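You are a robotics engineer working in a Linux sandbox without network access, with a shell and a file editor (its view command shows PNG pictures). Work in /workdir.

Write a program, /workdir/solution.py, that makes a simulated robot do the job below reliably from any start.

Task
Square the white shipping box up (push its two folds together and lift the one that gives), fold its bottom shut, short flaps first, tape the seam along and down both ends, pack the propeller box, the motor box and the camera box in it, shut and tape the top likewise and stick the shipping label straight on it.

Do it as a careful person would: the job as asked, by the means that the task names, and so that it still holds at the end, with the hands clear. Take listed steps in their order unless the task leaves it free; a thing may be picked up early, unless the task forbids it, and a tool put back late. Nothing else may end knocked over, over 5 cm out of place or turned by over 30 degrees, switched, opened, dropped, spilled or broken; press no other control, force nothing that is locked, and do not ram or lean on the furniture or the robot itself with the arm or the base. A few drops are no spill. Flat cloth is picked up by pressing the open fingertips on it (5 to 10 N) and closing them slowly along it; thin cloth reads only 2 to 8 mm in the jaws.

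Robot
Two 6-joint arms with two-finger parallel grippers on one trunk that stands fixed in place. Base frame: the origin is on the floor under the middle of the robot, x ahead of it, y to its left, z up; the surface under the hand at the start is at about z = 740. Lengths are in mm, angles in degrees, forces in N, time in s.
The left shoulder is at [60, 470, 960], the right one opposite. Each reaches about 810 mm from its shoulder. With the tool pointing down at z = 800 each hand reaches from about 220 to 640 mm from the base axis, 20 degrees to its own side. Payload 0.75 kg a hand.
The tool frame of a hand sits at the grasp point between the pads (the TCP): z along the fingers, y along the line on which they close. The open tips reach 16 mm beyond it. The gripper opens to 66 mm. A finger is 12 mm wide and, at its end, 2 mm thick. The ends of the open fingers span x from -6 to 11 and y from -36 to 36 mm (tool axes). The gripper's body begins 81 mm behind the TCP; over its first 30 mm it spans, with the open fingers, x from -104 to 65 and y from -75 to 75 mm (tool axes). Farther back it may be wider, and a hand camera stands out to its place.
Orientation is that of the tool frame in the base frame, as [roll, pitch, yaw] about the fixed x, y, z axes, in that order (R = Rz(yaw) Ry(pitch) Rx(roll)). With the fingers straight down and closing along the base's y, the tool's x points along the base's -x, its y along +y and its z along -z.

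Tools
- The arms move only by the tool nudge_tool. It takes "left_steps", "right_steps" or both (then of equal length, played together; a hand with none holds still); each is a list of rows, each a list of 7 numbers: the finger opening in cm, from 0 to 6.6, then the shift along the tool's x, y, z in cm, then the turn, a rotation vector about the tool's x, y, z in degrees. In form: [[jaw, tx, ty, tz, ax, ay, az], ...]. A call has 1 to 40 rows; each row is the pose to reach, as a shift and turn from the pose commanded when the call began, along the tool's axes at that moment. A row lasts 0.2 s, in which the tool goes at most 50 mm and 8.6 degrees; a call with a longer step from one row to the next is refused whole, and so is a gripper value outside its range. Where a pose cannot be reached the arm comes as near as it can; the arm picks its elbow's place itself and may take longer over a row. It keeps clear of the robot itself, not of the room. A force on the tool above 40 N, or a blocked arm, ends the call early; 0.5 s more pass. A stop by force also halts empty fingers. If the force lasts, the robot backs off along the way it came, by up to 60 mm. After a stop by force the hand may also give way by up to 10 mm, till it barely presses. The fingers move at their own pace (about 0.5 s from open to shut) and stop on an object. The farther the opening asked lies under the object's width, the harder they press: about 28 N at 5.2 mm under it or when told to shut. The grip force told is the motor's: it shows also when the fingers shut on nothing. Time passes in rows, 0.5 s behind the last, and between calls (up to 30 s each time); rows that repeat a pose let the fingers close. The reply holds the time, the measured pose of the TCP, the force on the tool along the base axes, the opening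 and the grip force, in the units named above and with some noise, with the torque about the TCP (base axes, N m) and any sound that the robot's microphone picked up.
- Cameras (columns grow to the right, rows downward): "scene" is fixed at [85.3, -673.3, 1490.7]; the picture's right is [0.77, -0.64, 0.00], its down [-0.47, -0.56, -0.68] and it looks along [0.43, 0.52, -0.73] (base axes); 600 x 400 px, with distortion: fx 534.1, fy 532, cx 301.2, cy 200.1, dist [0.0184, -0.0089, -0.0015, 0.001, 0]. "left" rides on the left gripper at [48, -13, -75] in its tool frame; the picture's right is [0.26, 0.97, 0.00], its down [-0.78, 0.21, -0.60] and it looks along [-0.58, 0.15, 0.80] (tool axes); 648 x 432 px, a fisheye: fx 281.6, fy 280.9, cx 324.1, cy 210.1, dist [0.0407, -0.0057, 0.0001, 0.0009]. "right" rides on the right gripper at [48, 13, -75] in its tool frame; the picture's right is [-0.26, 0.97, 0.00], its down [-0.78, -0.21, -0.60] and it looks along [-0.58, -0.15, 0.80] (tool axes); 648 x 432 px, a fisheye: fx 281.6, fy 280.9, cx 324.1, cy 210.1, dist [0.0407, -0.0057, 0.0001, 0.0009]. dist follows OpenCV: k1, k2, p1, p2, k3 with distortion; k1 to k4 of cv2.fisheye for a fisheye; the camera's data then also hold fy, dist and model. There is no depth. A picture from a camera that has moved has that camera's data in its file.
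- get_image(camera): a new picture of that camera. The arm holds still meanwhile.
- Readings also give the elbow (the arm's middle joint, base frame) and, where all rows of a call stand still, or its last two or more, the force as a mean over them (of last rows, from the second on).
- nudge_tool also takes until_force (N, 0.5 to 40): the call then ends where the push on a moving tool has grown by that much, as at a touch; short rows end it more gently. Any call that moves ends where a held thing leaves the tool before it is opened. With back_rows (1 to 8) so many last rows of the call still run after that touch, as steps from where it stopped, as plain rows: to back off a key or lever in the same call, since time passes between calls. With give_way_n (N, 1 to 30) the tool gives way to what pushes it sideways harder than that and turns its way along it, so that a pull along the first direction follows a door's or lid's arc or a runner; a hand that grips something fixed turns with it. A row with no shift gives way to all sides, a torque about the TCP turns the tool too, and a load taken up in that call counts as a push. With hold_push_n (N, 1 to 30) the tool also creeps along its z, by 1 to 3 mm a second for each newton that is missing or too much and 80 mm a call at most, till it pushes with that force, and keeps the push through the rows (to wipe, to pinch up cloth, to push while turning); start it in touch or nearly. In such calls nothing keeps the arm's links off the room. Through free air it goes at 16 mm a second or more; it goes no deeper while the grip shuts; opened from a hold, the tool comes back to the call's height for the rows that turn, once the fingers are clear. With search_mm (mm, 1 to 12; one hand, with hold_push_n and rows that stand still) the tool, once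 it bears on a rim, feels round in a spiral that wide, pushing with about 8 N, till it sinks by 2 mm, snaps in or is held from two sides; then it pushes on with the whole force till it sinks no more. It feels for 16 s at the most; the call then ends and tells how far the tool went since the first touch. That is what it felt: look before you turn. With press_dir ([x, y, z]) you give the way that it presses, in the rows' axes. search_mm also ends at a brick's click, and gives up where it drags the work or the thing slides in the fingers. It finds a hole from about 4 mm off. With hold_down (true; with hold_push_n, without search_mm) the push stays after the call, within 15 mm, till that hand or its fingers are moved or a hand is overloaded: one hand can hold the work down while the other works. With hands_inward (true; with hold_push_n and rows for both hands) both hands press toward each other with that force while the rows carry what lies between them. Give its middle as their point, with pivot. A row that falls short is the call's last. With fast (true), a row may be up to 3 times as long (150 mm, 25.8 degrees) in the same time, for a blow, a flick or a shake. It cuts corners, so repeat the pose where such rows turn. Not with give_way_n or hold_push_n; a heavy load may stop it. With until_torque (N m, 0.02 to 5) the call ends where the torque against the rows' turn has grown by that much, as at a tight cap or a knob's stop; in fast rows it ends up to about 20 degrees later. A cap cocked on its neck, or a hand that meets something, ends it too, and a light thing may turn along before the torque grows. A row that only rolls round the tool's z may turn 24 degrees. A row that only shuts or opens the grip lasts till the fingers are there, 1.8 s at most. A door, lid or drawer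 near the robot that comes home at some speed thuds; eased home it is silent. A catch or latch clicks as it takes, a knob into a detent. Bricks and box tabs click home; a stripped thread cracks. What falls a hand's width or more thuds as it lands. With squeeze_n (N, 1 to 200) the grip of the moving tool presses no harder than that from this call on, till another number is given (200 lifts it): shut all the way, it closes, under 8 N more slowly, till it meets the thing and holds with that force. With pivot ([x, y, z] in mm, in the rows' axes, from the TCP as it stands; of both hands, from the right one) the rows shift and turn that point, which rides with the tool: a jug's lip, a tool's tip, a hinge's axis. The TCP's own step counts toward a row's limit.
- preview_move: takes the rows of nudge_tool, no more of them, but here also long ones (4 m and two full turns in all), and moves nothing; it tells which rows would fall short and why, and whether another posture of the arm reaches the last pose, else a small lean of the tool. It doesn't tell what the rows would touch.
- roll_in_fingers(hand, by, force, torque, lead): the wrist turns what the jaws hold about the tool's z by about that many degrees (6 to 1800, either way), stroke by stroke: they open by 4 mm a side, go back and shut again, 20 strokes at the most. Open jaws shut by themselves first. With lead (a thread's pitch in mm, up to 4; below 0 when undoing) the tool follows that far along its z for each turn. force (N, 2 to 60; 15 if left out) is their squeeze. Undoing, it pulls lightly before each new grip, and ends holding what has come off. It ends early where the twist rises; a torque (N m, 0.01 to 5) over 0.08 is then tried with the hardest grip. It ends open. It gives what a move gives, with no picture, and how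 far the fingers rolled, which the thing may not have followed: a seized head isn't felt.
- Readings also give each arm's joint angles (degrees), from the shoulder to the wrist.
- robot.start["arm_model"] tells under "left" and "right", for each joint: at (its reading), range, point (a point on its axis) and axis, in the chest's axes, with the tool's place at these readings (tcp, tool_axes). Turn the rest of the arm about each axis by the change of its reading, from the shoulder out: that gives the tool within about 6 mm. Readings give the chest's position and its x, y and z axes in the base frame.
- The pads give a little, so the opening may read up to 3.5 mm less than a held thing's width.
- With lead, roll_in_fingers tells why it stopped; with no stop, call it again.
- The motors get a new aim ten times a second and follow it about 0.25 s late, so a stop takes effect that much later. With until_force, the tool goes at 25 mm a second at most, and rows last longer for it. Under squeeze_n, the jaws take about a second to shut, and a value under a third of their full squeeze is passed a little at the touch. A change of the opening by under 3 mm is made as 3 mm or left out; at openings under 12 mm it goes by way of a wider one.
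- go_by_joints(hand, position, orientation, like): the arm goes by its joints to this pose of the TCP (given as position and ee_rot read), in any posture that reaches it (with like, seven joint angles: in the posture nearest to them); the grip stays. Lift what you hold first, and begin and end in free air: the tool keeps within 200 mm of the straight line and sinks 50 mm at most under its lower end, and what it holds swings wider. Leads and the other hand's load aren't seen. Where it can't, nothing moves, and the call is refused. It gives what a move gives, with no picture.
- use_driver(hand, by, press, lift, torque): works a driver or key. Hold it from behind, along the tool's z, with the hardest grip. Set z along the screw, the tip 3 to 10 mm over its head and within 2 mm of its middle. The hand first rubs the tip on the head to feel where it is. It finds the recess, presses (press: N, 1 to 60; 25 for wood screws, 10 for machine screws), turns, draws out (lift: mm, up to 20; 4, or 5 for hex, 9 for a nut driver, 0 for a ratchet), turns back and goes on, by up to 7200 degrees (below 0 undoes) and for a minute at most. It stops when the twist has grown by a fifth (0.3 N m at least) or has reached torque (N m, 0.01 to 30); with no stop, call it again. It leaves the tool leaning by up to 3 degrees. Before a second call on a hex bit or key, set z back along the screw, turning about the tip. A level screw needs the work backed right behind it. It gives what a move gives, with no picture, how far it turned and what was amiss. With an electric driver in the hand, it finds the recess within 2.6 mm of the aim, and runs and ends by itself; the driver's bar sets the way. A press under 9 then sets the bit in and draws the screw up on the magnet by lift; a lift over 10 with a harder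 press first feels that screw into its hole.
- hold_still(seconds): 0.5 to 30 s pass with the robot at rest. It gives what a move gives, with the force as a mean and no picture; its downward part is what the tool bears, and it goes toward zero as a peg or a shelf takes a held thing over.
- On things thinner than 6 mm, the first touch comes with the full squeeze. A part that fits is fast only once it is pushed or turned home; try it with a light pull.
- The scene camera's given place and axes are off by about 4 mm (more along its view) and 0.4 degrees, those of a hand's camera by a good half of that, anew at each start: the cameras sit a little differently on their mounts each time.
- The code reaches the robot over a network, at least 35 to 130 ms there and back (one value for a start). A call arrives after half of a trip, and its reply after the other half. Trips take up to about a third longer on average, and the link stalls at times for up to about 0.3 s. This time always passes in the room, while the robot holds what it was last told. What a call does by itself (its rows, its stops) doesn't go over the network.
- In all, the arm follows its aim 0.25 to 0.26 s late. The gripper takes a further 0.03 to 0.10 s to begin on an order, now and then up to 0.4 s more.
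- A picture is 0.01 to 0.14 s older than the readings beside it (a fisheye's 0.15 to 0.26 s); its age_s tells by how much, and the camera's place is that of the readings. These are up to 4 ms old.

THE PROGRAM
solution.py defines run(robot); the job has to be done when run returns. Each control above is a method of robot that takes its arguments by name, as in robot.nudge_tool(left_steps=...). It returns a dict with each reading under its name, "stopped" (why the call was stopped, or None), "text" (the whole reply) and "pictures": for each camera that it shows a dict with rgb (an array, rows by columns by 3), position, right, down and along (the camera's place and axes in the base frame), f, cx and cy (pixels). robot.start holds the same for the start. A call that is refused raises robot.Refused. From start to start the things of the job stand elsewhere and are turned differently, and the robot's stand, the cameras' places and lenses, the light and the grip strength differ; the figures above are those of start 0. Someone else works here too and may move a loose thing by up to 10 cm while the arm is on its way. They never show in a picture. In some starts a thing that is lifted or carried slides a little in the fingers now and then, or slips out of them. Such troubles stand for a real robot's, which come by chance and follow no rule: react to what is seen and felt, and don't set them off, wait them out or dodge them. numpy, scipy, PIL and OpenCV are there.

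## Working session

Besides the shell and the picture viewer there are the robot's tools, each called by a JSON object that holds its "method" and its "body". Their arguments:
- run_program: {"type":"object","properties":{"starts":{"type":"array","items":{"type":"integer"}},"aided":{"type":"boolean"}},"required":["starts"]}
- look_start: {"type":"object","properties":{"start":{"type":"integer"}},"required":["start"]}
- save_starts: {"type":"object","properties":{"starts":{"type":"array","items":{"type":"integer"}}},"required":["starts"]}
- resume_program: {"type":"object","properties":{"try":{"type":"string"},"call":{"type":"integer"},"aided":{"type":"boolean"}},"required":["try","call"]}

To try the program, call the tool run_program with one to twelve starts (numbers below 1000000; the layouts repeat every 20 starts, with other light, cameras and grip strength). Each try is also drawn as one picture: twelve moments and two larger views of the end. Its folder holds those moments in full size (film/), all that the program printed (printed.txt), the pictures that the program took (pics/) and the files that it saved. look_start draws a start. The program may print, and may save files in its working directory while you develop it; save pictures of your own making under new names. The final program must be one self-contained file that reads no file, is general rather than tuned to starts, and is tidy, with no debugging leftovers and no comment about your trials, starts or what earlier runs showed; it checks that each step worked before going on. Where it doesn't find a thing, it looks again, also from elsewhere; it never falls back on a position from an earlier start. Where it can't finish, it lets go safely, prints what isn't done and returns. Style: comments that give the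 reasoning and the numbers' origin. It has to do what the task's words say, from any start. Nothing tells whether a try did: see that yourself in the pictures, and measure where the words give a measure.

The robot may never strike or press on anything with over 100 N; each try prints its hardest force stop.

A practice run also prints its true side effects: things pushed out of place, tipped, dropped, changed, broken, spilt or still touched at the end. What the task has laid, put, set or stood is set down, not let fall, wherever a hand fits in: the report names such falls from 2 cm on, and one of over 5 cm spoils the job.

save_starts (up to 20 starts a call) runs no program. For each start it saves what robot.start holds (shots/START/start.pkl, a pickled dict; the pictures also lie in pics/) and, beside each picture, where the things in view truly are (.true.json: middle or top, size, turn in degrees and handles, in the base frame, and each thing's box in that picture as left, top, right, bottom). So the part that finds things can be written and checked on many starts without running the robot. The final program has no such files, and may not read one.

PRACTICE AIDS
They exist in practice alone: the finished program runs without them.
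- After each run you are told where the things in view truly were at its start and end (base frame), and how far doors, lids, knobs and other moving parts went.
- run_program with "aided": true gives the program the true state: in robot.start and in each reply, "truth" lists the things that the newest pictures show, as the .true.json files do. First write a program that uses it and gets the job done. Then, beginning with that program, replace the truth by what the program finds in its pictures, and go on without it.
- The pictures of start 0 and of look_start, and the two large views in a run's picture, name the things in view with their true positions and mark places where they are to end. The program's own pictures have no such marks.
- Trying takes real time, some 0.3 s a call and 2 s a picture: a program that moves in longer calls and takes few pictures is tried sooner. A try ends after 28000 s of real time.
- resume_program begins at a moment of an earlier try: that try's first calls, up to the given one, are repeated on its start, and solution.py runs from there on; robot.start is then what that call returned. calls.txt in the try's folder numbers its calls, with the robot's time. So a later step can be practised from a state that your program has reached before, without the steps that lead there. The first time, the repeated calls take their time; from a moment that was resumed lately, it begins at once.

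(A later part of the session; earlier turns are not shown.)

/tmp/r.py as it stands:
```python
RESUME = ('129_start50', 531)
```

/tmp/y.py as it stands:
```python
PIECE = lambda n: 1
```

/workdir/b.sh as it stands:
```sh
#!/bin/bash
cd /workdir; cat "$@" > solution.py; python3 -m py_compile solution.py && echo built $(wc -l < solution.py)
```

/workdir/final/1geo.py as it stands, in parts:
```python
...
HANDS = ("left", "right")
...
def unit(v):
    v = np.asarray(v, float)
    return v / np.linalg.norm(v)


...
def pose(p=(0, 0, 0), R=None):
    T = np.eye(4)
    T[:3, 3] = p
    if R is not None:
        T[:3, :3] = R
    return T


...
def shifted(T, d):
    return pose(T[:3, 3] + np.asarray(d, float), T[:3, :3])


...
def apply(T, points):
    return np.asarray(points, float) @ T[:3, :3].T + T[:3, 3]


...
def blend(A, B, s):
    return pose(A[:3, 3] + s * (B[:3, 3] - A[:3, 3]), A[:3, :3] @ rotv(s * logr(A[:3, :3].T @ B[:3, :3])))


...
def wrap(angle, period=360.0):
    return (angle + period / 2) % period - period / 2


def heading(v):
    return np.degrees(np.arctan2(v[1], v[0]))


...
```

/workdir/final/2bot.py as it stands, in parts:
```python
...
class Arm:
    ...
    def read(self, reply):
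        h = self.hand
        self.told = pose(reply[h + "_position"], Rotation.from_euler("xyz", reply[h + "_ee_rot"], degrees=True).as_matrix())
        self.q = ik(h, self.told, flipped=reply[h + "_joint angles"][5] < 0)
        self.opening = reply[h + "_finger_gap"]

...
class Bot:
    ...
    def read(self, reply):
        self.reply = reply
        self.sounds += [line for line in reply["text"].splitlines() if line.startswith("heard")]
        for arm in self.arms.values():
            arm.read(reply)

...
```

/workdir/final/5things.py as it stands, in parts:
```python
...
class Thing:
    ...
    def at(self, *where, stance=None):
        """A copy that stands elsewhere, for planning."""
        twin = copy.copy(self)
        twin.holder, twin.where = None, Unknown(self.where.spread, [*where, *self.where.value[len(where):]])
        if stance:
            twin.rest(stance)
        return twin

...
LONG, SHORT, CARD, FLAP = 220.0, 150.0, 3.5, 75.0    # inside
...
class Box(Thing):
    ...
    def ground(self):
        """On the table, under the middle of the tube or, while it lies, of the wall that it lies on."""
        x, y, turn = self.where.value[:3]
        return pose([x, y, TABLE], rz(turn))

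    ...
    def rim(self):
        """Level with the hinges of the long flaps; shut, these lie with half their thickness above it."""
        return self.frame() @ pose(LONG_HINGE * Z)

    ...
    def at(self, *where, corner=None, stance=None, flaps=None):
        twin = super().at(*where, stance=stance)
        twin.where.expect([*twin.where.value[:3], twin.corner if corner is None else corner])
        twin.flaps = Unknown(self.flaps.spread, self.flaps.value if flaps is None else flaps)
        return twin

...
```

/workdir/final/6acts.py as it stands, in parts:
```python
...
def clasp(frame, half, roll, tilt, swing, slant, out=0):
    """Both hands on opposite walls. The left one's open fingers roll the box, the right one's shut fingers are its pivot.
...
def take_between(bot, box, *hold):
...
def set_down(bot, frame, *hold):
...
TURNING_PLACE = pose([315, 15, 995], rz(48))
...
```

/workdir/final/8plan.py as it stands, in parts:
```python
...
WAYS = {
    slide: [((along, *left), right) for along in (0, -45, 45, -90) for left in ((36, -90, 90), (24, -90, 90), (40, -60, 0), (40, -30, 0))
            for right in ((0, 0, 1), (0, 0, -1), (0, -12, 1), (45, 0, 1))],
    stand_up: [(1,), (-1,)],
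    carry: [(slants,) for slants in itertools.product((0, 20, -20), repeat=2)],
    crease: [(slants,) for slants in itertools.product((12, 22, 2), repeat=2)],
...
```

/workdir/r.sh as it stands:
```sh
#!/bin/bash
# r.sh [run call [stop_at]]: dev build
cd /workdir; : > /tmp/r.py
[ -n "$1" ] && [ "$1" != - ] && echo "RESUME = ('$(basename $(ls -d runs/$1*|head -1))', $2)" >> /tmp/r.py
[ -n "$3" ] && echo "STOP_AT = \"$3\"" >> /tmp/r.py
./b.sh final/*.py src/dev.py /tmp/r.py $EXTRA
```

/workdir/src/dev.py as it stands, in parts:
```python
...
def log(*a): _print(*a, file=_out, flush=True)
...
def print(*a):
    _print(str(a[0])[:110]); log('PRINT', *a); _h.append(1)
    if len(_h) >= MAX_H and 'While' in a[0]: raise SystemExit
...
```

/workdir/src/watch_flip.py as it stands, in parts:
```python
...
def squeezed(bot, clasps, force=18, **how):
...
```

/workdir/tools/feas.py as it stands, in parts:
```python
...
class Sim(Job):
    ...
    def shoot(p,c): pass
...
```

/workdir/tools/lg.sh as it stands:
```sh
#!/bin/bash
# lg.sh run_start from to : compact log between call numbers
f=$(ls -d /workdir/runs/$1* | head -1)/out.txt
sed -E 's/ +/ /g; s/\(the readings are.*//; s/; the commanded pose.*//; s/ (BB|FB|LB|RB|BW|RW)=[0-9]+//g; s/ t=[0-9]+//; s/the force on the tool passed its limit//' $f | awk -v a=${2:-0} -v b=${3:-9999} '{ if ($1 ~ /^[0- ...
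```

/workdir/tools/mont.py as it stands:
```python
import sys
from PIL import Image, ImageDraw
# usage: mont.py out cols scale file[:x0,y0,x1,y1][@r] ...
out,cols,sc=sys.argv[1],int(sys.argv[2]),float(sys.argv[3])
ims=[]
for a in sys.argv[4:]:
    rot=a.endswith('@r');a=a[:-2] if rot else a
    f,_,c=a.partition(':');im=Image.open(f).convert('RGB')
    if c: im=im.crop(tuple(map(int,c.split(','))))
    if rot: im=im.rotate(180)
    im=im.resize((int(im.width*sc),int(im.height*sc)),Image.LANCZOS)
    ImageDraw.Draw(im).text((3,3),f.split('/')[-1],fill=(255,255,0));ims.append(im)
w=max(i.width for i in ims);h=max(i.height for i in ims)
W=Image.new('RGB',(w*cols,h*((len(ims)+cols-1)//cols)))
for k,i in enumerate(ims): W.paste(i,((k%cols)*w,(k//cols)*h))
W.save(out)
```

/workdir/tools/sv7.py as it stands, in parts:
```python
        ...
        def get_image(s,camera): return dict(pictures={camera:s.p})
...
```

```bash
cd /workdir && W=190 tools/lg.sh 130_start50 | tail -40; python3 -c "
from PIL import Image
im=Image.open('runs/129_start50/film.png');print(im.size)"; ls runs/129_start50/film
```

```text
STEP 531 turn the box over cpu=0
 531 flip shippi room 15 (50, -30) [333. -45. 75. 87.3]
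 f 544 [353. -44. 851.] span 167 F 19 15 roll 0 r 3 15 roll 0 l -2 16 | box yaw 53.5, left fingers 55.7, line 55.3 lag -1 -1
 f 546 [352. -43. 850.] span 167 F 22 20 roll -0 r 3 15 roll -0 l -4 16 | box yaw 53.4, left fingers 55.5, line 56.0 lag 1 -1
 f 548 [352. -43. 851.] span 167 F 23 14 roll 0 r 3 14 roll 1 l -4 16 | box yaw 53.4, left fingers 55.5, line 55.9 lag 1 -1
 f 550 [351. -44. 863.] span 167 F 18 8 roll -1 r 4 16 roll -1 l -1 11 | box yaw 53.2, left fingers 55.4, line 55.1 lag -1 -1
 f 552 [349. -43. 880.] span 167 F 16 19 roll -2 r 4 15 roll -1 l -5 11 | box yaw 52.4, left fingers 54.5, line 55.6 lag -0 -2
 f 554 [345. -38. 899.] span 166 F 21 18 roll -3 r 3 15 roll -3 l -6 11 | box yaw 52.4, left fingers 54.4, line 55.8 lag 2 -2
 f 556 [342. -32. 918.] span 166 F 21 19 roll -4 r 3 15 roll -3 l -4 11 | box yaw 51.3, left fingers 53.5, line 54.2 lag -0 -2
 f 558 [337. -24. 937.] span 165 F 22 19 roll -5 r 4 15 roll -5 l -4 12 | box yaw 50.3, left fingers 52.4, line 53.3 lag 0 -2
 f 560 [331. -13. 956.] span 164 F 15 27 roll -6 r 4 16 roll -6 l -3 12 | box yaw 49.2, left fingers 51.3, line 51.9 lag 0 -2
 f 562 [324. -2. 974.] span 163 F 16 28 roll -7 r 4 15 roll -7 l -4 12 | box yaw 47.7, left fingers 49.7, line 50.8 lag -1 -3
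 f 564 [315. 12. 993.] span 162 F 16 27 roll -7 r 4 15 roll -7 l -4 12 | box yaw 45.8, left fingers 47.9, line 49.0 lag -1 -3
 f 566 [316. 13. 992.] span 162 F 21 29 roll -27 r 2 15 roll -27 l -5 12 | box yaw 45.5, left fingers 48.0, line 48.3 lag -1 -2
 f 568 [315. 14. 994.] span 162 F 17 10 roll -47 r 1 14 roll -47 l -4 13 | box yaw 46.3, left fingers 48.1, line 48.0 lag -1 -1
 f 570 [315. 13. 994.] span 161 F 17 11 roll -67 r -0 12 roll -67 l -6 13 | box yaw 47.1, left fingers 48.3, line 47.6 lag -2 -1
 f 572 [314. 14. 994.] span 162 F 17 11 roll -87 r -1 10 roll -87 l -7 12 | box yaw 48.7, left fingers 49.3, line 48.2 lag 0 -0
 f 574 [314. 14. 995.] span 162 F 18 16 roll -108 r -0 9 roll -107 l -7 12 | box yaw 49.5, left fingers 48.3, line 47.4 lag -1 0
 f 576 [314. 13. 992.] span 162 F 24 15 roll -127 r 1 7 roll -127 l -6 11 | box yaw 51.3, left fingers 48.4, line 48.6 lag 1 -1
 f 578 [314. 13. 993.] span 162 F 20 24 roll -146 r 2 6 roll -146 l -7 10 | box yaw 51.6, left fingers 48.1, line 48.2 lag -0 -1
 f 580 [314. 13. 993.] span 161 F 27 26 roll -167 r 3 5 roll -168 l -6 10 | box yaw 51.3, left fingers 48.1, line 47.8 lag -1 -1
 f 582 [314. 14. 993.] span 162 F 28 21 roll 173 r 4 5 roll 173 l -5 10 | box yaw 50.8, left fingers 48.1, line 47.6 lag -0 1
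 f 584 [318. 2. 975.] span 163 F 25 10 roll 173 r 4 5 roll 173 l -6 9 | box yaw 55.9, left fingers 53.0, line 52.4 lag -2 0
 f 586 [322. -8. 954.] span 163 F 22 7 roll 173 r 5 6 roll 173 l -5 9 | box yaw 61.1, left fingers 58.4, line 57.5 lag -2 0
 f 588 [325. -17. 934.] span 164 F 21 6 roll 173 r 5 5 roll 173 l -3 9 | box yaw 64.9, left fingers 62.5, line 62.0 lag -1 1
 f 590 [327. -26. 913.] span 164 F 21 13 roll 174 r 6 6 roll 175 l -5 9 | box yaw 69.3, left fingers 66.4, line 65.1 lag -2 2
 f 592 [329. -32. 892.] span 165 F 19 13 roll 175 r 6 6 roll 174 l -4 9 | box yaw 72.2, left fingers 69.5, line 68.5 lag -1 2
 f 594 [331. -39. 870.] span 165 F 17 13 roll 176 r 7 5 roll 176 l -5 9 | box yaw 74.5, left fingers 71.9, line 70.4 lag -3 1
 f 596 [332. -43. 850.] span 165 F 15 12 roll 177 r 7 6 roll 177 l -2 10 | box yaw 76.1, left fingers 73.6, line 73.0 lag -1 1
 f 598 [333. -46. 830.] span 165 F 15 23 roll 177 r 7 6 roll 178 l -1 10 | box yaw 77.6, left fingers 74.8, line 74.6 lag -0 -0
 f 600 [333. -47. 803.] span 165 F 23 25 roll 179 r 7 6 roll 179 l -1 10 | box yaw 77.6, left fingers 74.9, line 74.6 lag -1 0
END 603 cpu=26
(1280, 1000)
00_0s.png
01_50s.png
02_130s.png
03_206s.png
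04_361s.png
05_505s.png
06_596s.png
07_671s.png
08_815s.png
09_944s.png
10_1108s.png
11_1140s.png
```

```bash
cd /workdir && echo "PIECE = lambda n: n" > /tmp/y.py && EXTRA="src/watch_flip.py /tmp/y.py" ./r.sh 129_start50 531; grep -n "def \|^class" src/dev.py | head -40; python3 - <<'E'
import pickle,glob
print(glob.glob('/workdir/runs/129_start50/*'))
E
```

```text
built 2586
7:def log(*a): _print(*a, file=_out, flush=True)
9:def print(*a):
14:class Count:
15:    def __init__(s, r): s.r = r; s.start = r.start; s.n = 0; s.Refused = r.Refused; s.truth = {}; s.heard = []; s.t = 0
16:    def __getattr__(s, k):
18:        def g(**kw):
31:class Pick(pickle.Pickler):
32:    def persistent_id(s, o):
35:class Unpick(pickle.Unpickler):
36:    def persistent_load(s, k): return None if k == 'robot' else globals()[k]
38:def share(shots, points, colour, outward=None):
42:class Dev(Job):
43:    def views(s, targets, *a):
51:    def n(s): return s.robot.n
52:    def shoot(s, camera):
55:    def tell(s, thing):
67:    def look(s, thing, *g):
70:    def arrive(s, thing, **poses):
73:    def hold(s, hand, thing, grasp):
77:    def do(s, action, thing, *args, touching=()):
84:    def dump(s): pickle.dump(s.__dict__.get('cams'), open('cams.pkl', 'wb'))
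85:    def attempt(s, name, act):
90:    def take_over(s, *hands):
92:    def work(s):
95:    def survey(s):
101:def run(robot):
112:def upgrade(job):
['/workdir/runs/129_start50/film', '/workdir/runs/129_start50/state188.pkl', '/workdir/runs/129_start50/state51.pkl', '/workdir/runs/129_start50/state385.pkl', '/workdir/runs/129_start50/calls.txt', '/workdir/runs/129_start50/solution.py', '/workdir/runs/129_start50/state318.pkl', '/workdir/runs/129_start50/start.pkl', '/workdir/runs/129_start50/state278.pkl', '/workdir/runs/129_start50/state437.pkl', '/workdir/runs/129_start50/state114.pkl', '/workdir/runs/129_start50/cams.pkl', '/workdir/runs/129_start50/printed.txt', '/workdir/runs/129_start50/out.txt', '/workdir/runs/129_start50/pics', '/workdir/runs/129_start50/state531.pkl', '/workdir/runs/129_start50/state295.pkl', '/workdir/runs/129_start50/film.png']
```

{"method": "resume_program", "body": {"try": "129_start50", "call": 531, "aided": true}}

```text
start 50: the program ran to its end; ended at 1040 s after 50 calls; force stops 0; side effects: none; picture: runs/131_start50/film.png
truly, at the start (base frame, mm): white shipping box middle [383.0, -180.0, 742.0], turned -90.0 degrees; propeller box middle [393.0, 55.0, 755.0], turned -88.0 degrees; white shipping box inside top [338.0, -180.0, 818.0], turned -90.0 degrees; motor box middle [300.0, 5.0, 760.0], turned -86.0 degrees; camera box middle [284.0, 125.0, 757.0], turned -41.0 degrees; shipping label middle [515.0, 85.0, 815.0], turned -90.0 degrees; white shipping box back top flap middle [472.0, -330.0, 751.0], turned to 0.0 degrees (shut 90.0, open 0.0); white shipping box back wall middle [383.0, -330.0, 751.0], turned to 178.0 degrees (shut 90.0, open 0.0); white shipping box front top flap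 middle [472.0, -180.0, 742.0], turned to 0.0 degrees (shut 90.0, open 0.0); white shipping box left top flap middle [468.0, -145.0, 748.0], turned to 0.0 degrees (shut 90.0, open 0.0); white shipping box left wall middle [383.0, -145.0, 748.0], turned to 2.0 degrees (shut 90.0, open 0.0); white shipping box back bottom flap middle [294.0, -330.0, 751.0], turned to 0.0 degrees (shut 90.0, open 0.0); label feeder middle [541.0, 85.0, 777.0], turned -90.0 degrees; white shipping box front bottom flap middle [294.0, -180.0, 742.0], turned to 0.0 degrees (shut 90.0, open 0.0); white shipping box left bottom flap middle [298.0, -145.0, 748.0], turned to 0.0 degrees (shut 90.0, open 0.0); blue tape gun middle [419.0, -566.0, 769.0], turned 10.0 degrees
truly, at the end (base frame, mm): white shipping box middle [318.0, -115.0, 792.0], turned 165.0 degrees; propeller box middle [310.0, 283.0, 755.0], turned 0.0 degrees; motor box middle [432.0, 282.0, 760.0], turned 1.0 degrees; camera box middle [509.0, 242.0, 757.0], turned 45.0 degrees; shipping label middle [515.0, 85.0, 815.0], turned -90.0 degrees; white shipping box back wall middle [351.0, 35.0, 792.0], turned to 92.6 degrees (shut 90.0, open 0.0); white shipping box front top flap middle [318.0, -114.0, 881.0], turned to 0.7 degrees (shut 90.0, open 0.0); white shipping box back top flap middle [351.0, 35.0, 881.0], turned to 0.4 degrees (shut 90.0, open 0.0); white shipping box back bottom flap middle [341.0, -2.0, 742.0], turned to 90.0 degrees (shut 90.0, open 0.0); white shipping box front bottom flap middle [328.0, -78.0, 742.0], turned to 90.2 degrees (shut 90.0, open 0.0); white shipping box left bottom flap middle [405.0, -60.0, 746.0], turned to 89.9 degrees (shut 90.0, open 0.0); white shipping box left wall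 middle [443.0, -68.0, 792.0], turned to 87.4 degrees (shut 90.0, open 0.0); white shipping box right wall middle [226.0, -11.0, 792.0], turned to 87.4 degrees (shut 90.0, open 0.0); white shipping box right top flap middle [226.0, -12.0, 877.0], turned to 0.0 degrees (shut 90.0, open 0.0); white shipping box left top flap middle [443.0, -68.0, 877.0], turned to 0.0 degrees (shut 90.0, open 0.0); label feeder middle [541.0, 85.0, 777.0], turned -90.0 degrees
truly, parts that move: white shipping box back top flap turns from 90 (shut) to 0 (open) degrees: 0 at the start, 0 to 0.5 on the way, 0.4 at the end; white shipping box back wall turns from 90 (shut) to 0 (open) degrees: 178 at the start, 92.6 to 178 on the way, 92.6 at the end; white shipping box front top flap turns from 90 (shut) to 0 (open) degrees: 0 at the start, 0 to 1 on the way, 0.7 at the end; white shipping box left top flap turns from 90 (shut) to 0 (open) degrees: 0 at the start, 0 to 0 on the way, 0 at the end; white shipping box left wall turns from 90 (shut) to 0 (open) degrees: 2 at the start, 2 to 87.4 on the way, 87.4 at the end; white shipping box back bottom flap turns from 90 (shut) to 0 (open) degrees: 0 at the start, 0 to 90.3 on the way, 90 at the end; white shipping box front bottom flap turns from 90 (shut) to 0 (open) degrees: 0 at the start, 0 to 90.3 on the way, 90.2 at the end; white shipping box left bottom flap turns from 90 (shut) to 0 (open) degrees: 0 at the start, 0 to 91.6 on the way, 89.9 at the end
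```

```bash
cd /workdir && W=190 tools/lg.sh 131_start50 | tail -12
```

```text
STEP 531 turn the box over cpu=0
 531 flip shippi room 15 (50, -30) [333. -45. 75. 87.3]
 f 544 [351. -44. 850.] span 167 F 20 10 roll 0 r 3 17 roll 0 l -3 16 | box yaw 53.5, left fingers 55.5, line 55.7 lag 0 -1
 f 546 [351. -44. 852.] span 167 F 14 12 roll 0 r 3 17 roll 0 l -3 14 | box yaw 53.2, left fingers 55.4, line 55.3 lag -0 0
 f 548 [352. -44. 851.] span 167 F 24 16 roll 0 r 3 17 roll 0 l -2 16 | box yaw 53.2, left fingers 55.5, line 55.0 lag -1 -0
 f 557 [314. 11. 993.] span 162 F 15 24 roll -6 r 4 17 roll -6 l -3 13 | box yaw 45.8, left fingers 47.9, line 48.5 lag -1 -3
 f 567 [315. 13. 994.] span 162 F 24 17 roll 174 r 5 6 roll 174 l -4 10 | box yaw 50.8, left fingers 48.1, line 47.3 lag -3 -1
 f 576 [331. -45. 829.] span 165 F 17 23 roll -165 r 7 6 roll -165 l -1 11 | box yaw 76.9, left fingers 74.4, line 73.5 lag -0 3
 f 578 [333. -47. 804.] span 165 F 22 23 roll -179 r 9 7 roll -179 l -1 11 | box yaw 77.7, left fingers 75.0, line 73.9 lag -2 1
END 581 cpu=24
```

```bash
cd /workdir && cat > src/probe.py <<'E'
def run(robot):
    r = robot.get_image(camera='scene')
    s = robot.start
    for h in ('left', 'right'): print(h, s[h + '_position'], s[h + '_ee_rot'], s[h + '_force'])
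    robot.get_image(camera='left'); robot.get_image(camera='right')
E
cp src/probe.py solution.py
```

```text
(no output)
```

{"method": "resume_program", "body": {"try": "129_start50", "call": 564, "aided": true}}

```text
start 50: the program ran to its end; ended at 1026 s after 3 calls; force stops 0; side effects: parcel is still touched; parcel back is still touched; picture: runs/132_start50/film.png
truly, at the start (base frame, mm): white shipping box middle [383.0, -180.0, 742.0], turned -90.0 degrees; propeller box middle [393.0, 55.0, 755.0], turned -88.0 degrees; white shipping box inside top [338.0, -180.0, 818.0], turned -90.0 degrees; motor box middle [300.0, 5.0, 760.0], turned -86.0 degrees; camera box middle [284.0, 125.0, 757.0], turned -41.0 degrees; shipping label middle [515.0, 85.0, 815.0], turned -90.0 degrees; white shipping box back top flap middle [472.0, -330.0, 751.0], turned to 0.0 degrees (shut 90.0, open 0.0); white shipping box back wall middle [383.0, -330.0, 751.0], turned to 178.0 degrees (shut 90.0, open 0.0); white shipping box front top flap middle [472.0, -180.0, 742.0], turned to 0.0 degrees (shut 90.0, open 0.0); white shipping box left top flap middle [468.0, -145.0, 748.0], turned to 0.0 degrees (shut 90.0, open 0.0); white shipping box left wall middle [383.0, -145.0, 748.0], turned to 2.0 degrees (shut 90.0, open 0.0); white shipping box back bottom flap middle [294.0, -330.0, 751.0], turned to 0.0 degrees (shut 90.0, open 0.0); label feeder middle [541.0, 85.0, 777.0], turned -90.0 degrees; white shipping box front bottom flap middle [294.0, -180.0, 742.0], turned to 0.0 degrees (shut 90.0, open 0.0); white shipping box left bottom flap middle [298.0, -145.0, 748.0], turned to 0.0 degrees (shut 90.0, open 0.0); blue tape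 gun middle [419.0, -566.0, 769.0], turned 10.0 degrees
truly, at the end (base frame, mm): white shipping box middle [296.0, -85.0, 926.0], turned 153.0 degrees; propeller box middle [310.0, 283.0, 755.0], turned 0.0 degrees; motor box middle [432.0, 282.0, 760.0], turned 1.0 degrees; camera box middle [509.0, 242.0, 757.0], turned 45.0 degrees; shipping label middle [515.0, 85.0, 815.0], turned -90.0 degrees; white shipping box back wall middle [360.0, 54.0, 927.0], turned to 92.6 degrees (shut 90.0, open 0.0); white shipping box back top flap middle [380.0, 44.0, 1013.0], turned to 0.5 degrees (shut 90.0, open 0.0); white shipping box front top flap middle [316.0, -94.0, 1012.0], turned to 0.9 degrees (shut 90.0, open 0.0); white shipping box front bottom flap middle [302.0, -46.0, 877.0], turned to 90.2 degrees (shut 90.0, open 0.0); white shipping box back bottom flap middle [331.0, 26.0, 878.0], turned to 90.1 degrees (shut 90.0, open 0.0); white shipping box right wall middle [232.0, 34.0, 954.0], turned to 87.4 degrees (shut 90.0, open 0.0); white shipping box left bottom flap middle [381.0, -45.0, 864.0], turned to 91.5 degrees (shut 90.0, open 0.0); white shipping box left wall middle [424.0, -65.0, 899.0], turned to 87.4 degrees (shut 90.0, open 0.0); white shipping box right top flap middle [250.0, 25.0, 1036.0], turned to 0.0 degrees (shut 90.0, open 0.0); white shipping box left top flap middle [443.0, -74.0, 981.0], turned to 0.0 degrees (shut 90.0, open 0.0); label feeder middle [541.0, 85.0, 777.0], turned -90.0 degrees
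truly, parts that move: white shipping box back top flap turns from 90 (shut) to 0 (open) degrees: 0 at the start, 0 to 0.5 on the way, 0.5 at the end; white shipping box back wall turns from 90 (shut) to 0 (open) degrees: 178 at the start, 92.6 to 178 on the way, 92.6 at the end; white shipping box front top flap turns from 90 (shut) to 0 (open) degrees: 0 at the start, 0 to 1 on the way, 0.9 at the end; white shipping box left top flap turns from 90 (shut) to 0 (open) degrees: 0 at the start, 0 to 0 on the way, 0 at the end; white shipping box left wall turns from 90 (shut) to 0 (open) degrees: 2 at the start, 2 to 87.4 on the way, 87.4 at the end; white shipping box back bottom flap turns from 90 (shut) to 0 (open) degrees: 0 at the start, 0 to 90.3 on the way, 90.1 at the end; white shipping box front bottom flap turns from 90 (shut) to 0 (open) degrees: 0 at the start, 0 to 90.3 on the way, 90.2 at the end; white shipping box left bottom flap turns from 90 (shut) to 0 (open) degrees: 0 at the start, 0 to 91.6 on the way, 91.5 at the end
left [354.2, 65.9, 931.3] [176.6, 67.4, 53.1] [19.5, 7.2, -5.0]
right [273.9, -91.0, 944.3] [-178.0, 54.6, -144.0] [-4.8, -1.1, -2.9]
```

```bash
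cd /workdir && ls runs/132_start50/pics/*.png; rm -f v/m.png; python3 tools/mont.py v/m.png 2 1.3 $(ls runs/132_start50/pics/*.png | tail -3)
```

```text
runs/132_start50/pics/621_scene.png
runs/132_start50/pics/622_left.png
runs/132_start50/pics/623_right.png
```

View /workdir/v/m.png

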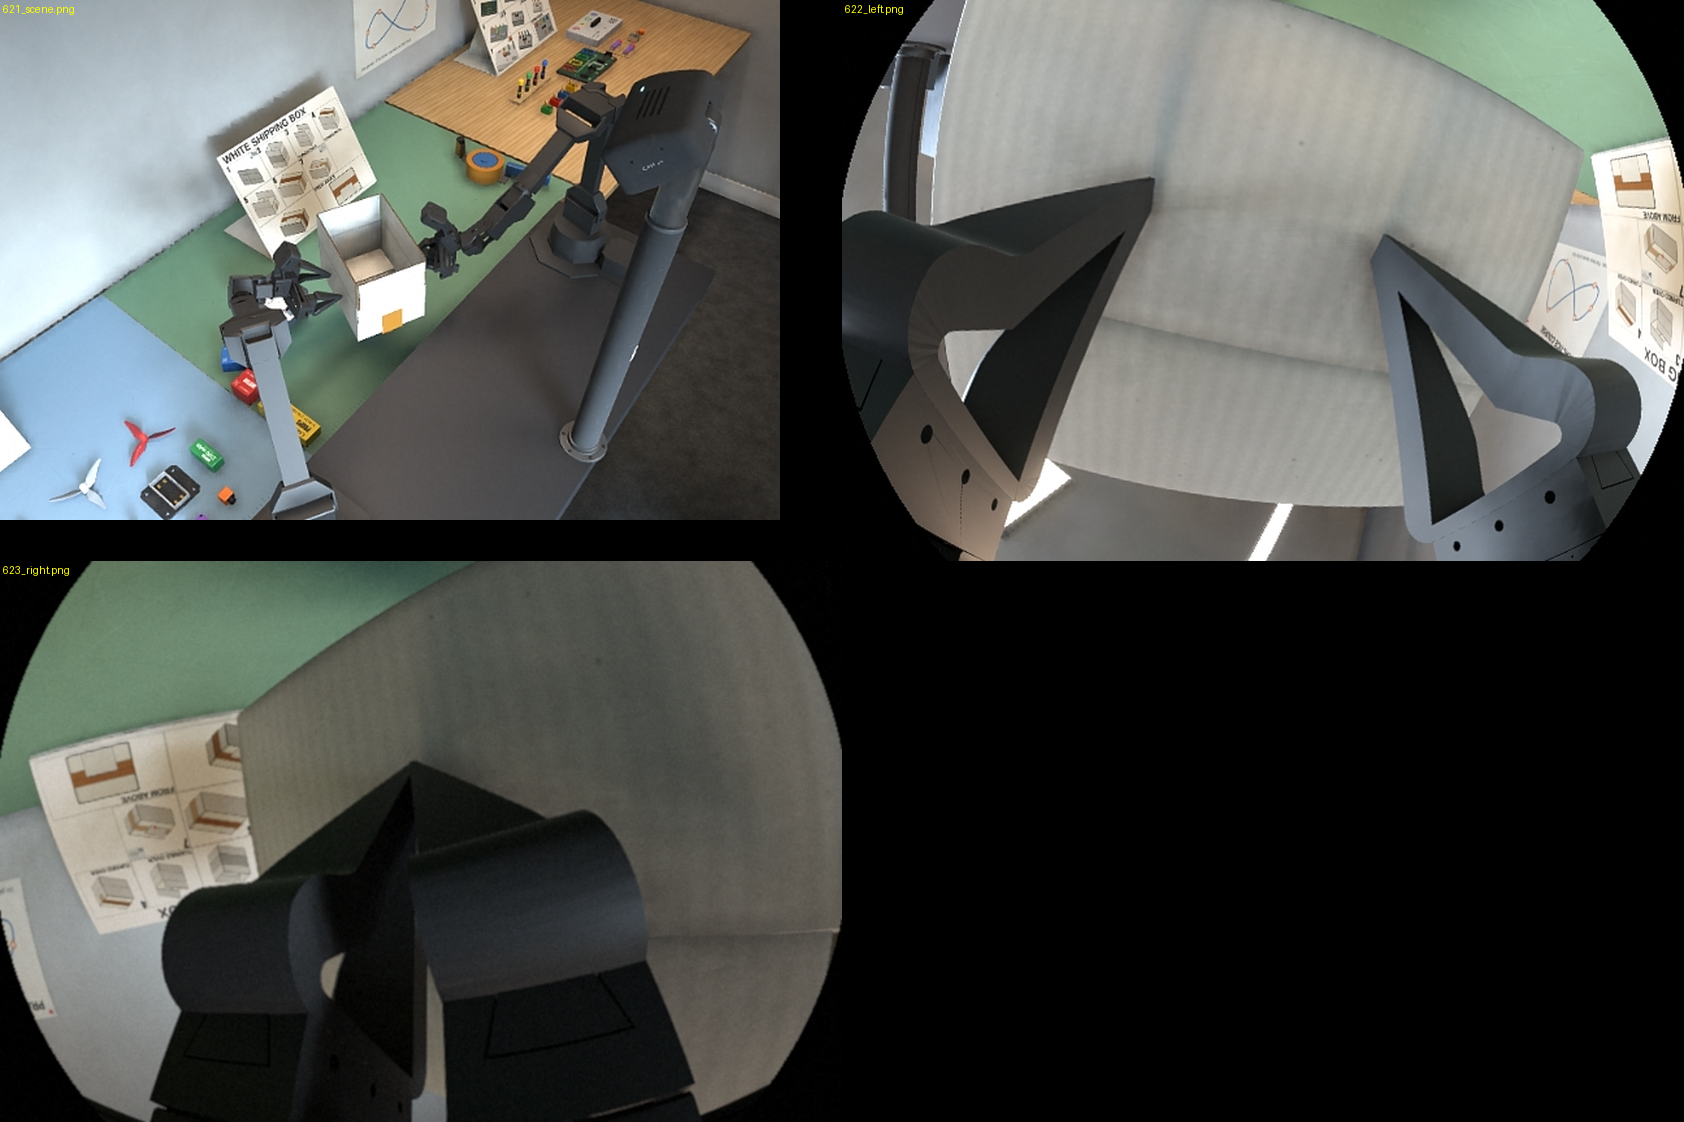

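```bash
cd /workdir && cat src/scan_flip2.py; sed -n 42,125p src/dev.py; grep -n "class Box" -A75 final/5things.py
```

```text
# dev: goes through the phases of the flip again and again within one hold
_flip = flip
def flip(bot, box, target, tilt, swing):
    if isinstance(bot, Rehearsal): return _flip(bot, box, target, tilt, swing)
    half, start, end = SHORT / 2 + CARD, box.rim() @ pose(-64 * Z), target.ground() @ pose(68 * Z)
    def way(frame, roll, tilt, shares):
        frames = [shifted(blend(frame, TURNING_PLACE, s * s), (s - s * s) * (TURNING_PLACE - frame)[2, 3] * Z) for s in shares]
        return [clasp(T, half, roll, tilt * (1 - s * s), swing + (-30 - swing) * s, 45 + 15 * s) for T, s in zip(frames, shares)]
    take_between(bot, box, start, half, 0, tilt, swing, 45)
    squeezed(bot, way(start, 0, tilt, np.linspace(0.1, 1, 7)), step=10, turn=4)
    squeezed(bot, [clasp(TURNING_PLACE, half, -roll, 0, -30, 60) for roll in range(6, 181, 6)])
    for k in range(3):
        squeezed(bot, way(end, -180, -35, np.linspace(1, 0.12, 7)), step=15, turn=4)
        squeezed(bot, way(end, -180, -35, np.linspace(0.12, 1, 7)), step=15, turn=4)
    raise SystemExit
WAYS[flip] = WAYS[_flip]
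class Dev(Job):
    def views(s, targets, *a):
        shots = super().views(targets, *a)
        if a:
            rim = s.box.rim()
            log('    tape', *[''.join('.+#'[int(2.99 * _share(shots, apply(rim, [(x, side * 113.5, z) for x in (-9, 0, 9)]), TAPE, side * rim[:3, 1]))] for z in range(-2, -75, -5)) for side in (-1, 1)],
                ''.join('.+#'[int(2.99 * _share(shots, apply(rim, [(x, y, CARD) for x in (-9, 9)]), TAPE, Z))] for y in range(-108, 109, 6)),
                'facing', *['%.2f' % (unit(x.frames()[0][:3, 3] - t) @ rim[:3, 1]) for x, t in zip(shots[1:], targets)])
        return shots
    def n(s): return s.robot.n
    def shoot(s, camera):
        shot = super().shoot(camera); shot.n = s.n(); shot.camera = camera
        s.__dict__.setdefault('cams', {})[s.n()] = (camera, shot.frames()[0], np.vstack([true_balls(a, a.q, a.opening) for a in s.arms.values()])); return shot
    def tell(s, thing):
        tr = s.robot.truth; fresh = lambda k: tr[k] if k in tr and tr[k]['n'] > s.n() - 4 else None
        if thing is s.box:
            a = ' '.join(''.join(w[0] for w in k.replace('white shipping ', '').split()[1:3]).upper() + '=%.0f' % v['now'] for k, v in sorted(tr.items()) if 'now' in v and fresh(k) and abs(v['now']) > 3)
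            t = fresh('white shipping box'); off = ''
            if t:
                W = [T @ [CARD / 2, 0, 0, 1] for T in thing.frames()[6::3]]
                d = min((w[:3] - t['centre'] for w in W), key=np.linalg.norm); off = 'off %s yaw %s tilt %s' % (d, t.get('yaw'), t.get('tilt'))
            return '%s %s fl %s met %.2f | %s %s' % (thing.stance, thing.where.value, thing.flaps.value.round(), thing.met, off, a)
        t = fresh(next((k for k in tr if thing.name in k and (thing.name != 'label' or k.endswith('label'))), ''))
        T = thing.frame()
        return '%s %s %s %.1f met %.2f | %s' % (thing.name, thing.stance if thing.stances and thing.stance != list(thing.stances)[0] else '', T[:3, 3], heading(T[:, 0]), thing.met, 'off %s yaw %s tilt %s' % (T[:3, 3] - t['centre'], t.get('yaw'), t.get('tilt')) if t else '')
    def look(s, thing, *g):
        shots = super().look(thing, *g)
        log('  ', s.n(), 'look', s.tell(thing)); s.dump(); return shots
    def arrive(s, thing, **poses):
        super().arrive(thing, **poses)
        if thing is not s.box and VERB: log('  ', s.n(), 'arrive', s.tell(thing))
    def hold(s, hand, thing, grasp):
        r = super().hold(hand, thing, grasp); D = inv(grasp) @ r
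        if VERB or thing.met < 0.5 or (np.array(gap(grasp, r)) > [5, 5]).any(): log('  ', s.n(), 'hold', s.tell(thing), 'moved', D[:3, 3], logr(D[:3, :3]))
        return r
    def do(s, action, thing, *args, touching=()):
        b = s.best(-200, s.space([thing, *touching]), action, thing, *args); n = s.n()
        log(' ', n, action.__name__, thing.name[:6], *(['room %.0f' % b.room, b.way] if b else ['NO ROOM']), *[a.where.value for a in args if isinstance(a, Box)])
        if b and b.room < 4: why(s, s.space([thing, *touching]), action, thing, *args, *b.way, top=2, print=lambda *a: log('     ', *a))
        try: super().do(action, thing, *args, touching=touching)
        finally:
            if s.robot.heard: log('    heard', ' '.join(s.robot.heard)); s.robot.heard = []
    def dump(s): pickle.dump(s.__dict__.get('cams'), open('cams.pkl', 'wb'))
    def attempt(s, name, act):
        with open('state%d.pkl' % s.n(), 'wb') as f: Pick(f).dump(s.__dict__)
        log('STEP', s.n(), name, 't=%.0f cpu=%.0f' % (s.robot.t, time.process_time()))
        if name == STOP_AT: raise SystemExit
        return super().attempt(name, act)
    def take_over(s, *hands):
        if not (RESUME and s.n() == RESUME[1]): super().take_over(*hands)
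    def work(s):
        if RESUME: s.gun_home = s.home
        super().work()
    def survey(s):
        if RESUME: return
        super().survey()
        log('  survey', *['%.2f' % t.met for t in s.things[:6]], s.box.where.value, *[s.arms[h].errors.value[:6] for h in HANDS])
STOP_AT = None
exec(open('/workdir/tools/why.py').read())
def run(robot):
    if not RESUME: pickle.dump({k: v if k != 'pictures' else {c: {a: b for a, b in p.items() if a != 'rgb'} for c, p in v.items()} for k, v in robot.start.items()}, open('start.pkl', 'wb'))
    job = Dev.__new__(Dev) if RESUME else Dev(Count(robot))
    if RESUME:
        d = Unpick(open('/workdir/runs/%s/state%d.pkl' % RESUME, 'rb')).load(); d['robot'] = Count(robot); job.__dict__.update(dict(sounds=[], scant=SCANT, doubted=None), **d); job.robot.n = RESUME[1]
        for a in job.arms.values(): a.jaw_sent = a.jaw
        Dev.home = job.gun_home; upgrade(job)
    try: job.run()
    except SystemExit: pass
    except Exception: log(traceback.format_exc())
    job.dump(); log('END', job.n(), 't=%.0f cpu=%.0f' % (job.robot.t, time.process_time()))
def upgrade(job):
    for t in [job.gun, job.gun_home]:
        if t.stance is None: t.rest('plate')
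    for w in job.wares:
        if w.stance is None: w.__dict__.update({k: v for k, v in Ware(w.name, tuple(int(x) for x in w.size), w.shapes[0][1], w.slot).__dict__.items() if k in ('colour', 'stances', 'stance')})
176:class Box(Thing):
177-    """The shipping box. Its y runs along the long walls, its z along the tube, toward the flaps that are worked on.
178-
179-    `where` also holds the corner angle (0 flat, 90 square), `flaps` the angles (0 upright, 90 shut) of those flaps at
180-    +y, -y, +x and -x. It lies on the long wall at -x, stands on its open top flaps, or stands on its shut bottom.
181-    """
182-
183-    region = (200, 600), (-330, 100)
184-    shapes = [(part, WHITE) for length, hinge in zip((SHORT, SHORT, LONG, LONG), HINGES) for part in (
185-        cuboid([CARD, length, 2 * hinge], [CARD / 2, 0, 0]), *[cuboid([CARD, length - 6, FLAP], [0, 0, FLAP / 2])] * 2)]
186-
187-    def __init__(self):
188-        super().__init__("shipping box")
189-        self.where, self.flaps = Unknown([60, 60, 30, 10], [0, 0, 0, 2]), Unknown([3] * 4)
190-        self.stance = "lying"
191-
192-    @property
193-    def unknowns(self):
194-        return [self.where] if self.stance == "lying" else [self.where, self.flaps]
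195-
196-    @property
197-    def height(self):
198-        return TABLE + {"lying": CARD, "on flaps": LONG_HINGE + FLAP, "on bottom": LONG_HINGE + CARD / 2}[self.stance]
199-
200-    @property
201-    def turns(self):
202-        return np.arange(-45, 46 if self.stance == "lying" else 135, 3)
203-
204-    @property
205-    def shaded(self):
206-        return self.stance != "lying"
207-
208-    @property
209-    def levels(self):
210-        return [(self.height + dz, WHITE) for dz in ((3 + SHORT / 2 * sin(self.corner - 2),) if self.stance == "lying" else (-40, 40))]
211-
212-    @property
213-    def corner(self):
214-        return self.where.value[3]
215-
216-    def ground(self):
217-        """On the table, under the middle of the tube or, while it lies, of the wall that it lies on."""
218-        x, y, turn = self.where.value[:3]
219-        return pose([x, y, TABLE], rz(turn))
220-
221-    def frame(self):
222-        T = shifted(self.ground(), (self.height - TABLE) * Z)
223-        return T @ pose(R=ry(-90)) @ pose(rz(self.corner) @ (-SHORT / 2 * Y)) if self.stance == "lying" else T
224-
225-    def rim(self):
226-        """Level with the hinges of the long flaps; shut, these lie with half their thickness above it."""
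227-        return self.frame() @ pose(LONG_HINGE * Z)
228-
229-    def frames(self):
230-        middle, across = self.frame(), rz(self.corner) @ -Y
231-        walls = [pose(LONG / 2 * Y, rz(self.corner)), pose(-LONG / 2 * Y, rz(self.corner + 180)),
232-                 pose(SHORT / 2 * across), pose(-SHORT / 2 * across, rz(180))]
233-        below = rx(180) @ ry(-90 * (self.stance == "on bottom"))
234-        return [middle @ wall @ part for wall, hinge, angle in zip(walls, HINGES, self.flaps.value) for part in (
235-            np.eye(4), pose([CARD / 2, 0, hinge], ry(-angle)), pose([CARD / 2, 0, -hinge], below))]
236-
237-    def blocks(self):
238-        return [(T @ pose(corners.mean(axis=0)), np.ptp(corners, axis=0) / 2) for T, (corners, _) in zip(self.frames(), self.shapes)]
239-
240-    def balls(self):
241-        return np.vstack([moved(T, balls) for T, balls in zip(self.frames(), PANEL_BALLS)])
242-
243-    def inner_points(self):
244-        """Points on the walls, well inside their edges."""
245-        spots = np.array([(CARD / 2, y, z) for y in np.linspace(-1, 1, 9) for z in np.linspace(-42, 42, 5)])
246-        return np.vstack([apply(T, spots * [1, length / 2 - 6, 1]) for T, length in zip(self.frames()[::3], (SHORT, SHORT, LONG, LONG))])
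247-
248-    def floor_points(self):
249-        """Points inside the upright box, level with the tops of the wares."""
250-        return apply(self.ground(), [(x, y, 36) for x in range(-70, 71, 7) for y in range(-105, 106, 7)])
251-
```

```bash
cd /workdir && cat > src/scan_flip3.py <<'E'
# dev: flips there and back with several settings, logs the roll error after each phase
_flip = flip
def roll_now(bot):
    bot.shoot('scene'); tr = bot.robot.truth
    g = lambda k: np.array(tr['white shipping box' + k]['centre'], float) if tr.get('white shipping box' + k, {}).get('n', 0) == bot.n() else None
    tips = {h: apply(bot.arms[h].pose, [3.5, 0, 16]) for h in HANDS}; ax = unit(tips['left'] - tips['right']); side = unit(np.cross(Z, ax)); up = np.cross(ax, side)
    roll, off = np.nan, {}
    for w, b in ((g(''), g(' front top flap')), (g(' back wall'), g(' back top flap'))):
        if w is not None and b is not None:
            d = unit(b - w); e = np.cross(d, ax); h = 'left' if (w - (tips['left'] + tips['right']) / 2) @ ax > 0 else 'right'; o = tips[h] - w
            roll = np.degrees(np.arctan2(d @ side, -d @ up)); off[h[0]] = '%.0f,%.0f' % (o @ e, o @ d)
    return roll, off, g
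def flip(bot, box, target, tilt, swing):
    if isinstance(bot, Rehearsal): return _flip(bot, box, target, tilt, swing)
    home = box.where.value.copy()
    for v in VARIANTS:
        n, step, force, hang, nroll = v.get('n', 8), v.get('step', 15), v.get('force', 18), v.get('hang', 0), v.get('nroll', 9)
        half, start, end = SHORT / 2 + CARD, box.rim() @ pose(-(64 + hang) * Z), target.ground() @ pose((68 + hang) * Z)
        back = box.at(*home[:3]).rim() @ pose(-(64 + hang) * Z)
        def way(frame, roll, tilt, shares):
            frames = [shifted(blend(frame, TURNING_PLACE, s * s), (s - s * s) * (TURNING_PLACE - frame)[2, 3] * Z) for s in shares]
            return [clasp(T, half, roll, tilt * (1 - s * s), swing + (-30 - swing) * s, 45 + 15 * s) for T, s in zip(frames, shares)]
        take_between(bot, box, start, half, 0, tilt, swing, 45)
        phases = [('up', 0, way(start, 0, tilt, np.linspace(0.1, 1, n))), ('roll', 180, [clasp(TURNING_PLACE, half, -r, 0, -30, 60) for r in np.linspace(0, 180, nroll + 1)[1:]])]
        phases += [('down', 180, way(end, -180, -35, np.linspace(1, 0.12, n + 1)[1:])), ('up', 180, way(end, -180, -35, np.linspace(0.12, 1, n + 1)[1:]))] * v.get('cycles', 2)
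        phases += [('roll', 0, [clasp(TURNING_PLACE, half, -r, 0, -30, 60) for r in np.linspace(180, 0, nroll + 1)[1:]]), ('down', 0, way(back, 0, tilt, np.linspace(1, 0.12, n + 1)[1:]))]
        out = []
        for name, want, clasps in phases:
            squeezed(bot, clasps, force, step)
            r, off, g = roll_now(bot); out.append('%s %.0f (%s|%s)' % (name, wrap(r - want, 360) if False else (r - want + 180) % 360 - 180, off.get('l'), off.get('r')))
            if abs((r - want + 180) % 360 - 180) > 55: log('  V', v, *out, 'LOST'); raise SystemExit
        log('  V', v, *out)
        set_down(bot, back, half, 0, tilt, swing, 45)
        r, off, g = roll_now(bot)
        mid = (g('') + g(' back wall')) / 2
        box.where.value[:3] = [mid[0], mid[1], home[2] + wrap(heading(g(' back wall') - g('')) - YAW0, 180)]
    raise SystemExit
WAYS[flip] = WAYS[_flip]
YAW0 = 53.5
E
cat > /tmp/y.py <<'E'
VARIANTS = [dict(n=20), dict(n=20, hang=12), dict(n=8, step=4), dict(n=8, force=22), dict(n=8, hang=12), dict(n=20), dict(n=8)]
E
grep -n "def wrap" -A3 final/1geo.py; EXTRA="src/scan_flip3.py /tmp/y.py" ./r.sh 129_start50 531
```

```text
131:def wrap(angle, period=360.0):
132-    return (angle + period / 2) % period - period / 2
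133-
134-
built 2603
```

{"method": "resume_program", "body": {"try": "129_start50", "call": 531, "aided": true}}

```text
start 50: the program ran to its end; ended at 1056 s after 65 calls; force stops 0; side effects: parcel is still touched; parcel back is still touched; picture: runs/133_start50/film.png
truly, at the start (base frame, mm): white shipping box middle [383.0, -180.0, 742.0], turned -90.0 degrees; propeller box middle [393.0, 55.0, 755.0], turned -88.0 degrees; white shipping box inside top [338.0, -180.0, 818.0], turned -90.0 degrees; motor box middle [300.0, 5.0, 760.0], turned -86.0 degrees; camera box middle [284.0, 125.0, 757.0], turned -41.0 degrees; shipping label middle [515.0, 85.0, 815.0], turned -90.0 degrees; white shipping box back top flap middle [472.0, -330.0, 751.0], turned to 0.0 degrees (shut 90.0, open 0.0); white shipping box back wall middle [383.0, -330.0, 751.0], turned to 178.0 degrees (shut 90.0, open 0.0); white shipping box front top flap middle [472.0, -180.0, 742.0], turned to 0.0 degrees (shut 90.0, open 0.0); white shipping box left top flap middle [468.0, -145.0, 748.0], turned to 0.0 degrees (shut 90.0, open 0.0); white shipping box left wall middle [383.0, -145.0, 748.0], turned to 2.0 degrees (shut 90.0, open 0.0); white shipping box back bottom flap middle [294.0, -330.0, 751.0], turned to 0.0 degrees (shut 90.0, open 0.0); label feeder middle [541.0, 85.0, 777.0], turned -90.0 degrees; white shipping box front bottom flap middle [294.0, -180.0, 742.0], turned to 0.0 degrees (shut 90.0, open 0.0); white shipping box left bottom flap middle [298.0, -145.0, 748.0], turned to 0.0 degrees (shut 90.0, open 0.0); blue tape gun middle [419.0, -566.0, 769.0], turned 10.0 degrees
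truly, at the end (base frame, mm): white shipping box middle [308.0, -114.0, 862.0], turned 171.0 degrees; propeller box middle [310.0, 283.0, 755.0], turned 0.0 degrees; motor box middle [432.0, 282.0, 760.0], turned 1.0 degrees; camera box middle [509.0, 242.0, 757.0], turned 45.0 degrees; shipping label middle [515.0, 85.0, 815.0], turned -90.0 degrees; white shipping box back wall middle [344.0, 35.0, 875.0], turned to 92.6 degrees (shut 90.0, open 0.0); white shipping box front bottom flap middle [274.0, -64.0, 841.0], turned to 90.1 degrees (shut 90.0, open 0.0); white shipping box back bottom flap middle [291.0, 11.0, 851.0], turned to 89.9 degrees (shut 90.0, open 0.0); white shipping box front top flap middle [384.0, -136.0, 902.0], turned to 0.7 degrees (shut 90.0, open 0.0); white shipping box back top flap middle [420.0, 12.0, 915.0], turned to 0.4 degrees (shut 90.0, open 0.0); white shipping box right bottom flap middle [253.0, -21.0, 914.0], turned to 89.8 degrees (shut 90.0, open 0.0); white shipping box right wall middle [276.0, -32.0, 969.0], turned to 87.4 degrees (shut 90.0, open 0.0); white shipping box right top flap middle [349.0, -53.0, 1007.0], turned to 0.0 degrees (shut 90.0, open 0.0); label feeder middle [541.0, 85.0, 777.0], turned -90.0 degrees; green clip-in battery middle [380.0, 447.0, 754.0], turned -90.0 degrees; nose camera middle [282.0, 480.0, 750.0], turned -90.0 degrees
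truly, parts that move: white shipping box back top flap turns from 90 (shut) to 0 (open) degrees: 0 at the start, 0 to 0.5 on the way, 0.4 at the end; white shipping box back wall turns from 90 (shut) to 0 (open) degrees: 178 at the start, 92.6 to 178 on the way, 92.6 at the end; white shipping box front top flap turns from 90 (shut) to 0 (open) degrees: 0 at the start, 0 to 1 on the way, 0.7 at the end; white shipping box left top flap turns from 90 (shut) to 0 (open) degrees: 0 at the start, 0 to 0 on the way, 0 at the end; white shipping box left wall turns from 90 (shut) to 0 (open) degrees: 2 at the start, 2 to 87.4 on the way, 87.4 at the end; white shipping box back bottom flap turns from 90 (shut) to 0 (open) degrees: 0 at the start, 0 to 90.3 on the way, 89.9 at the end; white shipping box front bottom flap turns from 90 (shut) to 0 (open) degrees: 0 at the start, 0 to 90.3 on the way, 90.1 at the end; white shipping box left bottom flap turns from 90 (shut) to 0 (open) degrees: 0 at the start, 0 to 91.6 on the way, 91.5 at the end
```

```bash
cd /workdir && W=290 tools/lg.sh 133_start50 | tail -12
```

```text
STEP 531 turn the box over cpu=0
 531 flip shippi room 15 (50, -30) [333. -45. 75. 87.3]
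 V {'n': 20} up -7 (-2,14|5,18) roll -7 (-3,11|7,7) down 63 (-47,-8|-31,-9) LOST
END 596 cpu=27
```

```bash
cd /workdir && python3 - <<'E'
s=open('src/scan_flip3.py').read()
s=s.replace("""            squeezed(bot, clasps, force, step)
""","""            if name in v.get('detail', ()):
                for c in clasps:
                    squeezed(bot, [c], force, step); r, off, g = roll_now(bot)
                    tips = {h: apply(bot.arms[h].pose, [3.5, 0, 16]) for h in HANDS}; ax = unit(tips['left'] - tips['right']); side = unit(np.cross(Z, ax))
                    lag = {h: apply(bot.arms[h].pose, [3.5, 0, 16]) - apply(bot.arms[h].goal, [3.5, 0, 16]) for h in HANDS}
                    nb = g(' back wall') - g('')
                    log('    ', name, 'z %.0f r %.0f' % (tips['left'][2], (r - want + 180) % 360 - 180), off.get('l'), off.get('r'), 'span %.1f' % np.linalg.norm(tips['left'] - tips['right']),
                        'lag', *['(%.1f %.1f %.1f)' % (lag[h] @ ax, lag[h] @ side, lag[h][2]) for h in HANDS], 'F', *['%.0f' % (np.array(bot.reply[h + '_force']) @ ax) for h in HANDS],
                        'mis %.1f' % wrap(heading(bot.arms['left'].pose[:3, 1]) + 90 - heading(ax), 180), 'box %.1f' % wrap(heading(nb) - heading(bot.arms['left'].pose[:3, 1]) - 90, 180), *[''.join('+' if w > 0 else '-' for w in bot.arms[h].way) for h in HANDS])
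                    if abs((r - want + 180) % 360 - 180) > 55: raise SystemExit
            else: squeezed(bot, clasps, force, step)
""")
open('src/scan_flip3.py','w').write(s)
E
cat > /tmp/y.py <<'E'
VARIANTS = [dict(n=20, detail=('down',), cycles=1)]
E
EXTRA="src/scan_flip3.py /tmp/y.py" ./r.sh 129_start50 531
```

```text
built 2613
```

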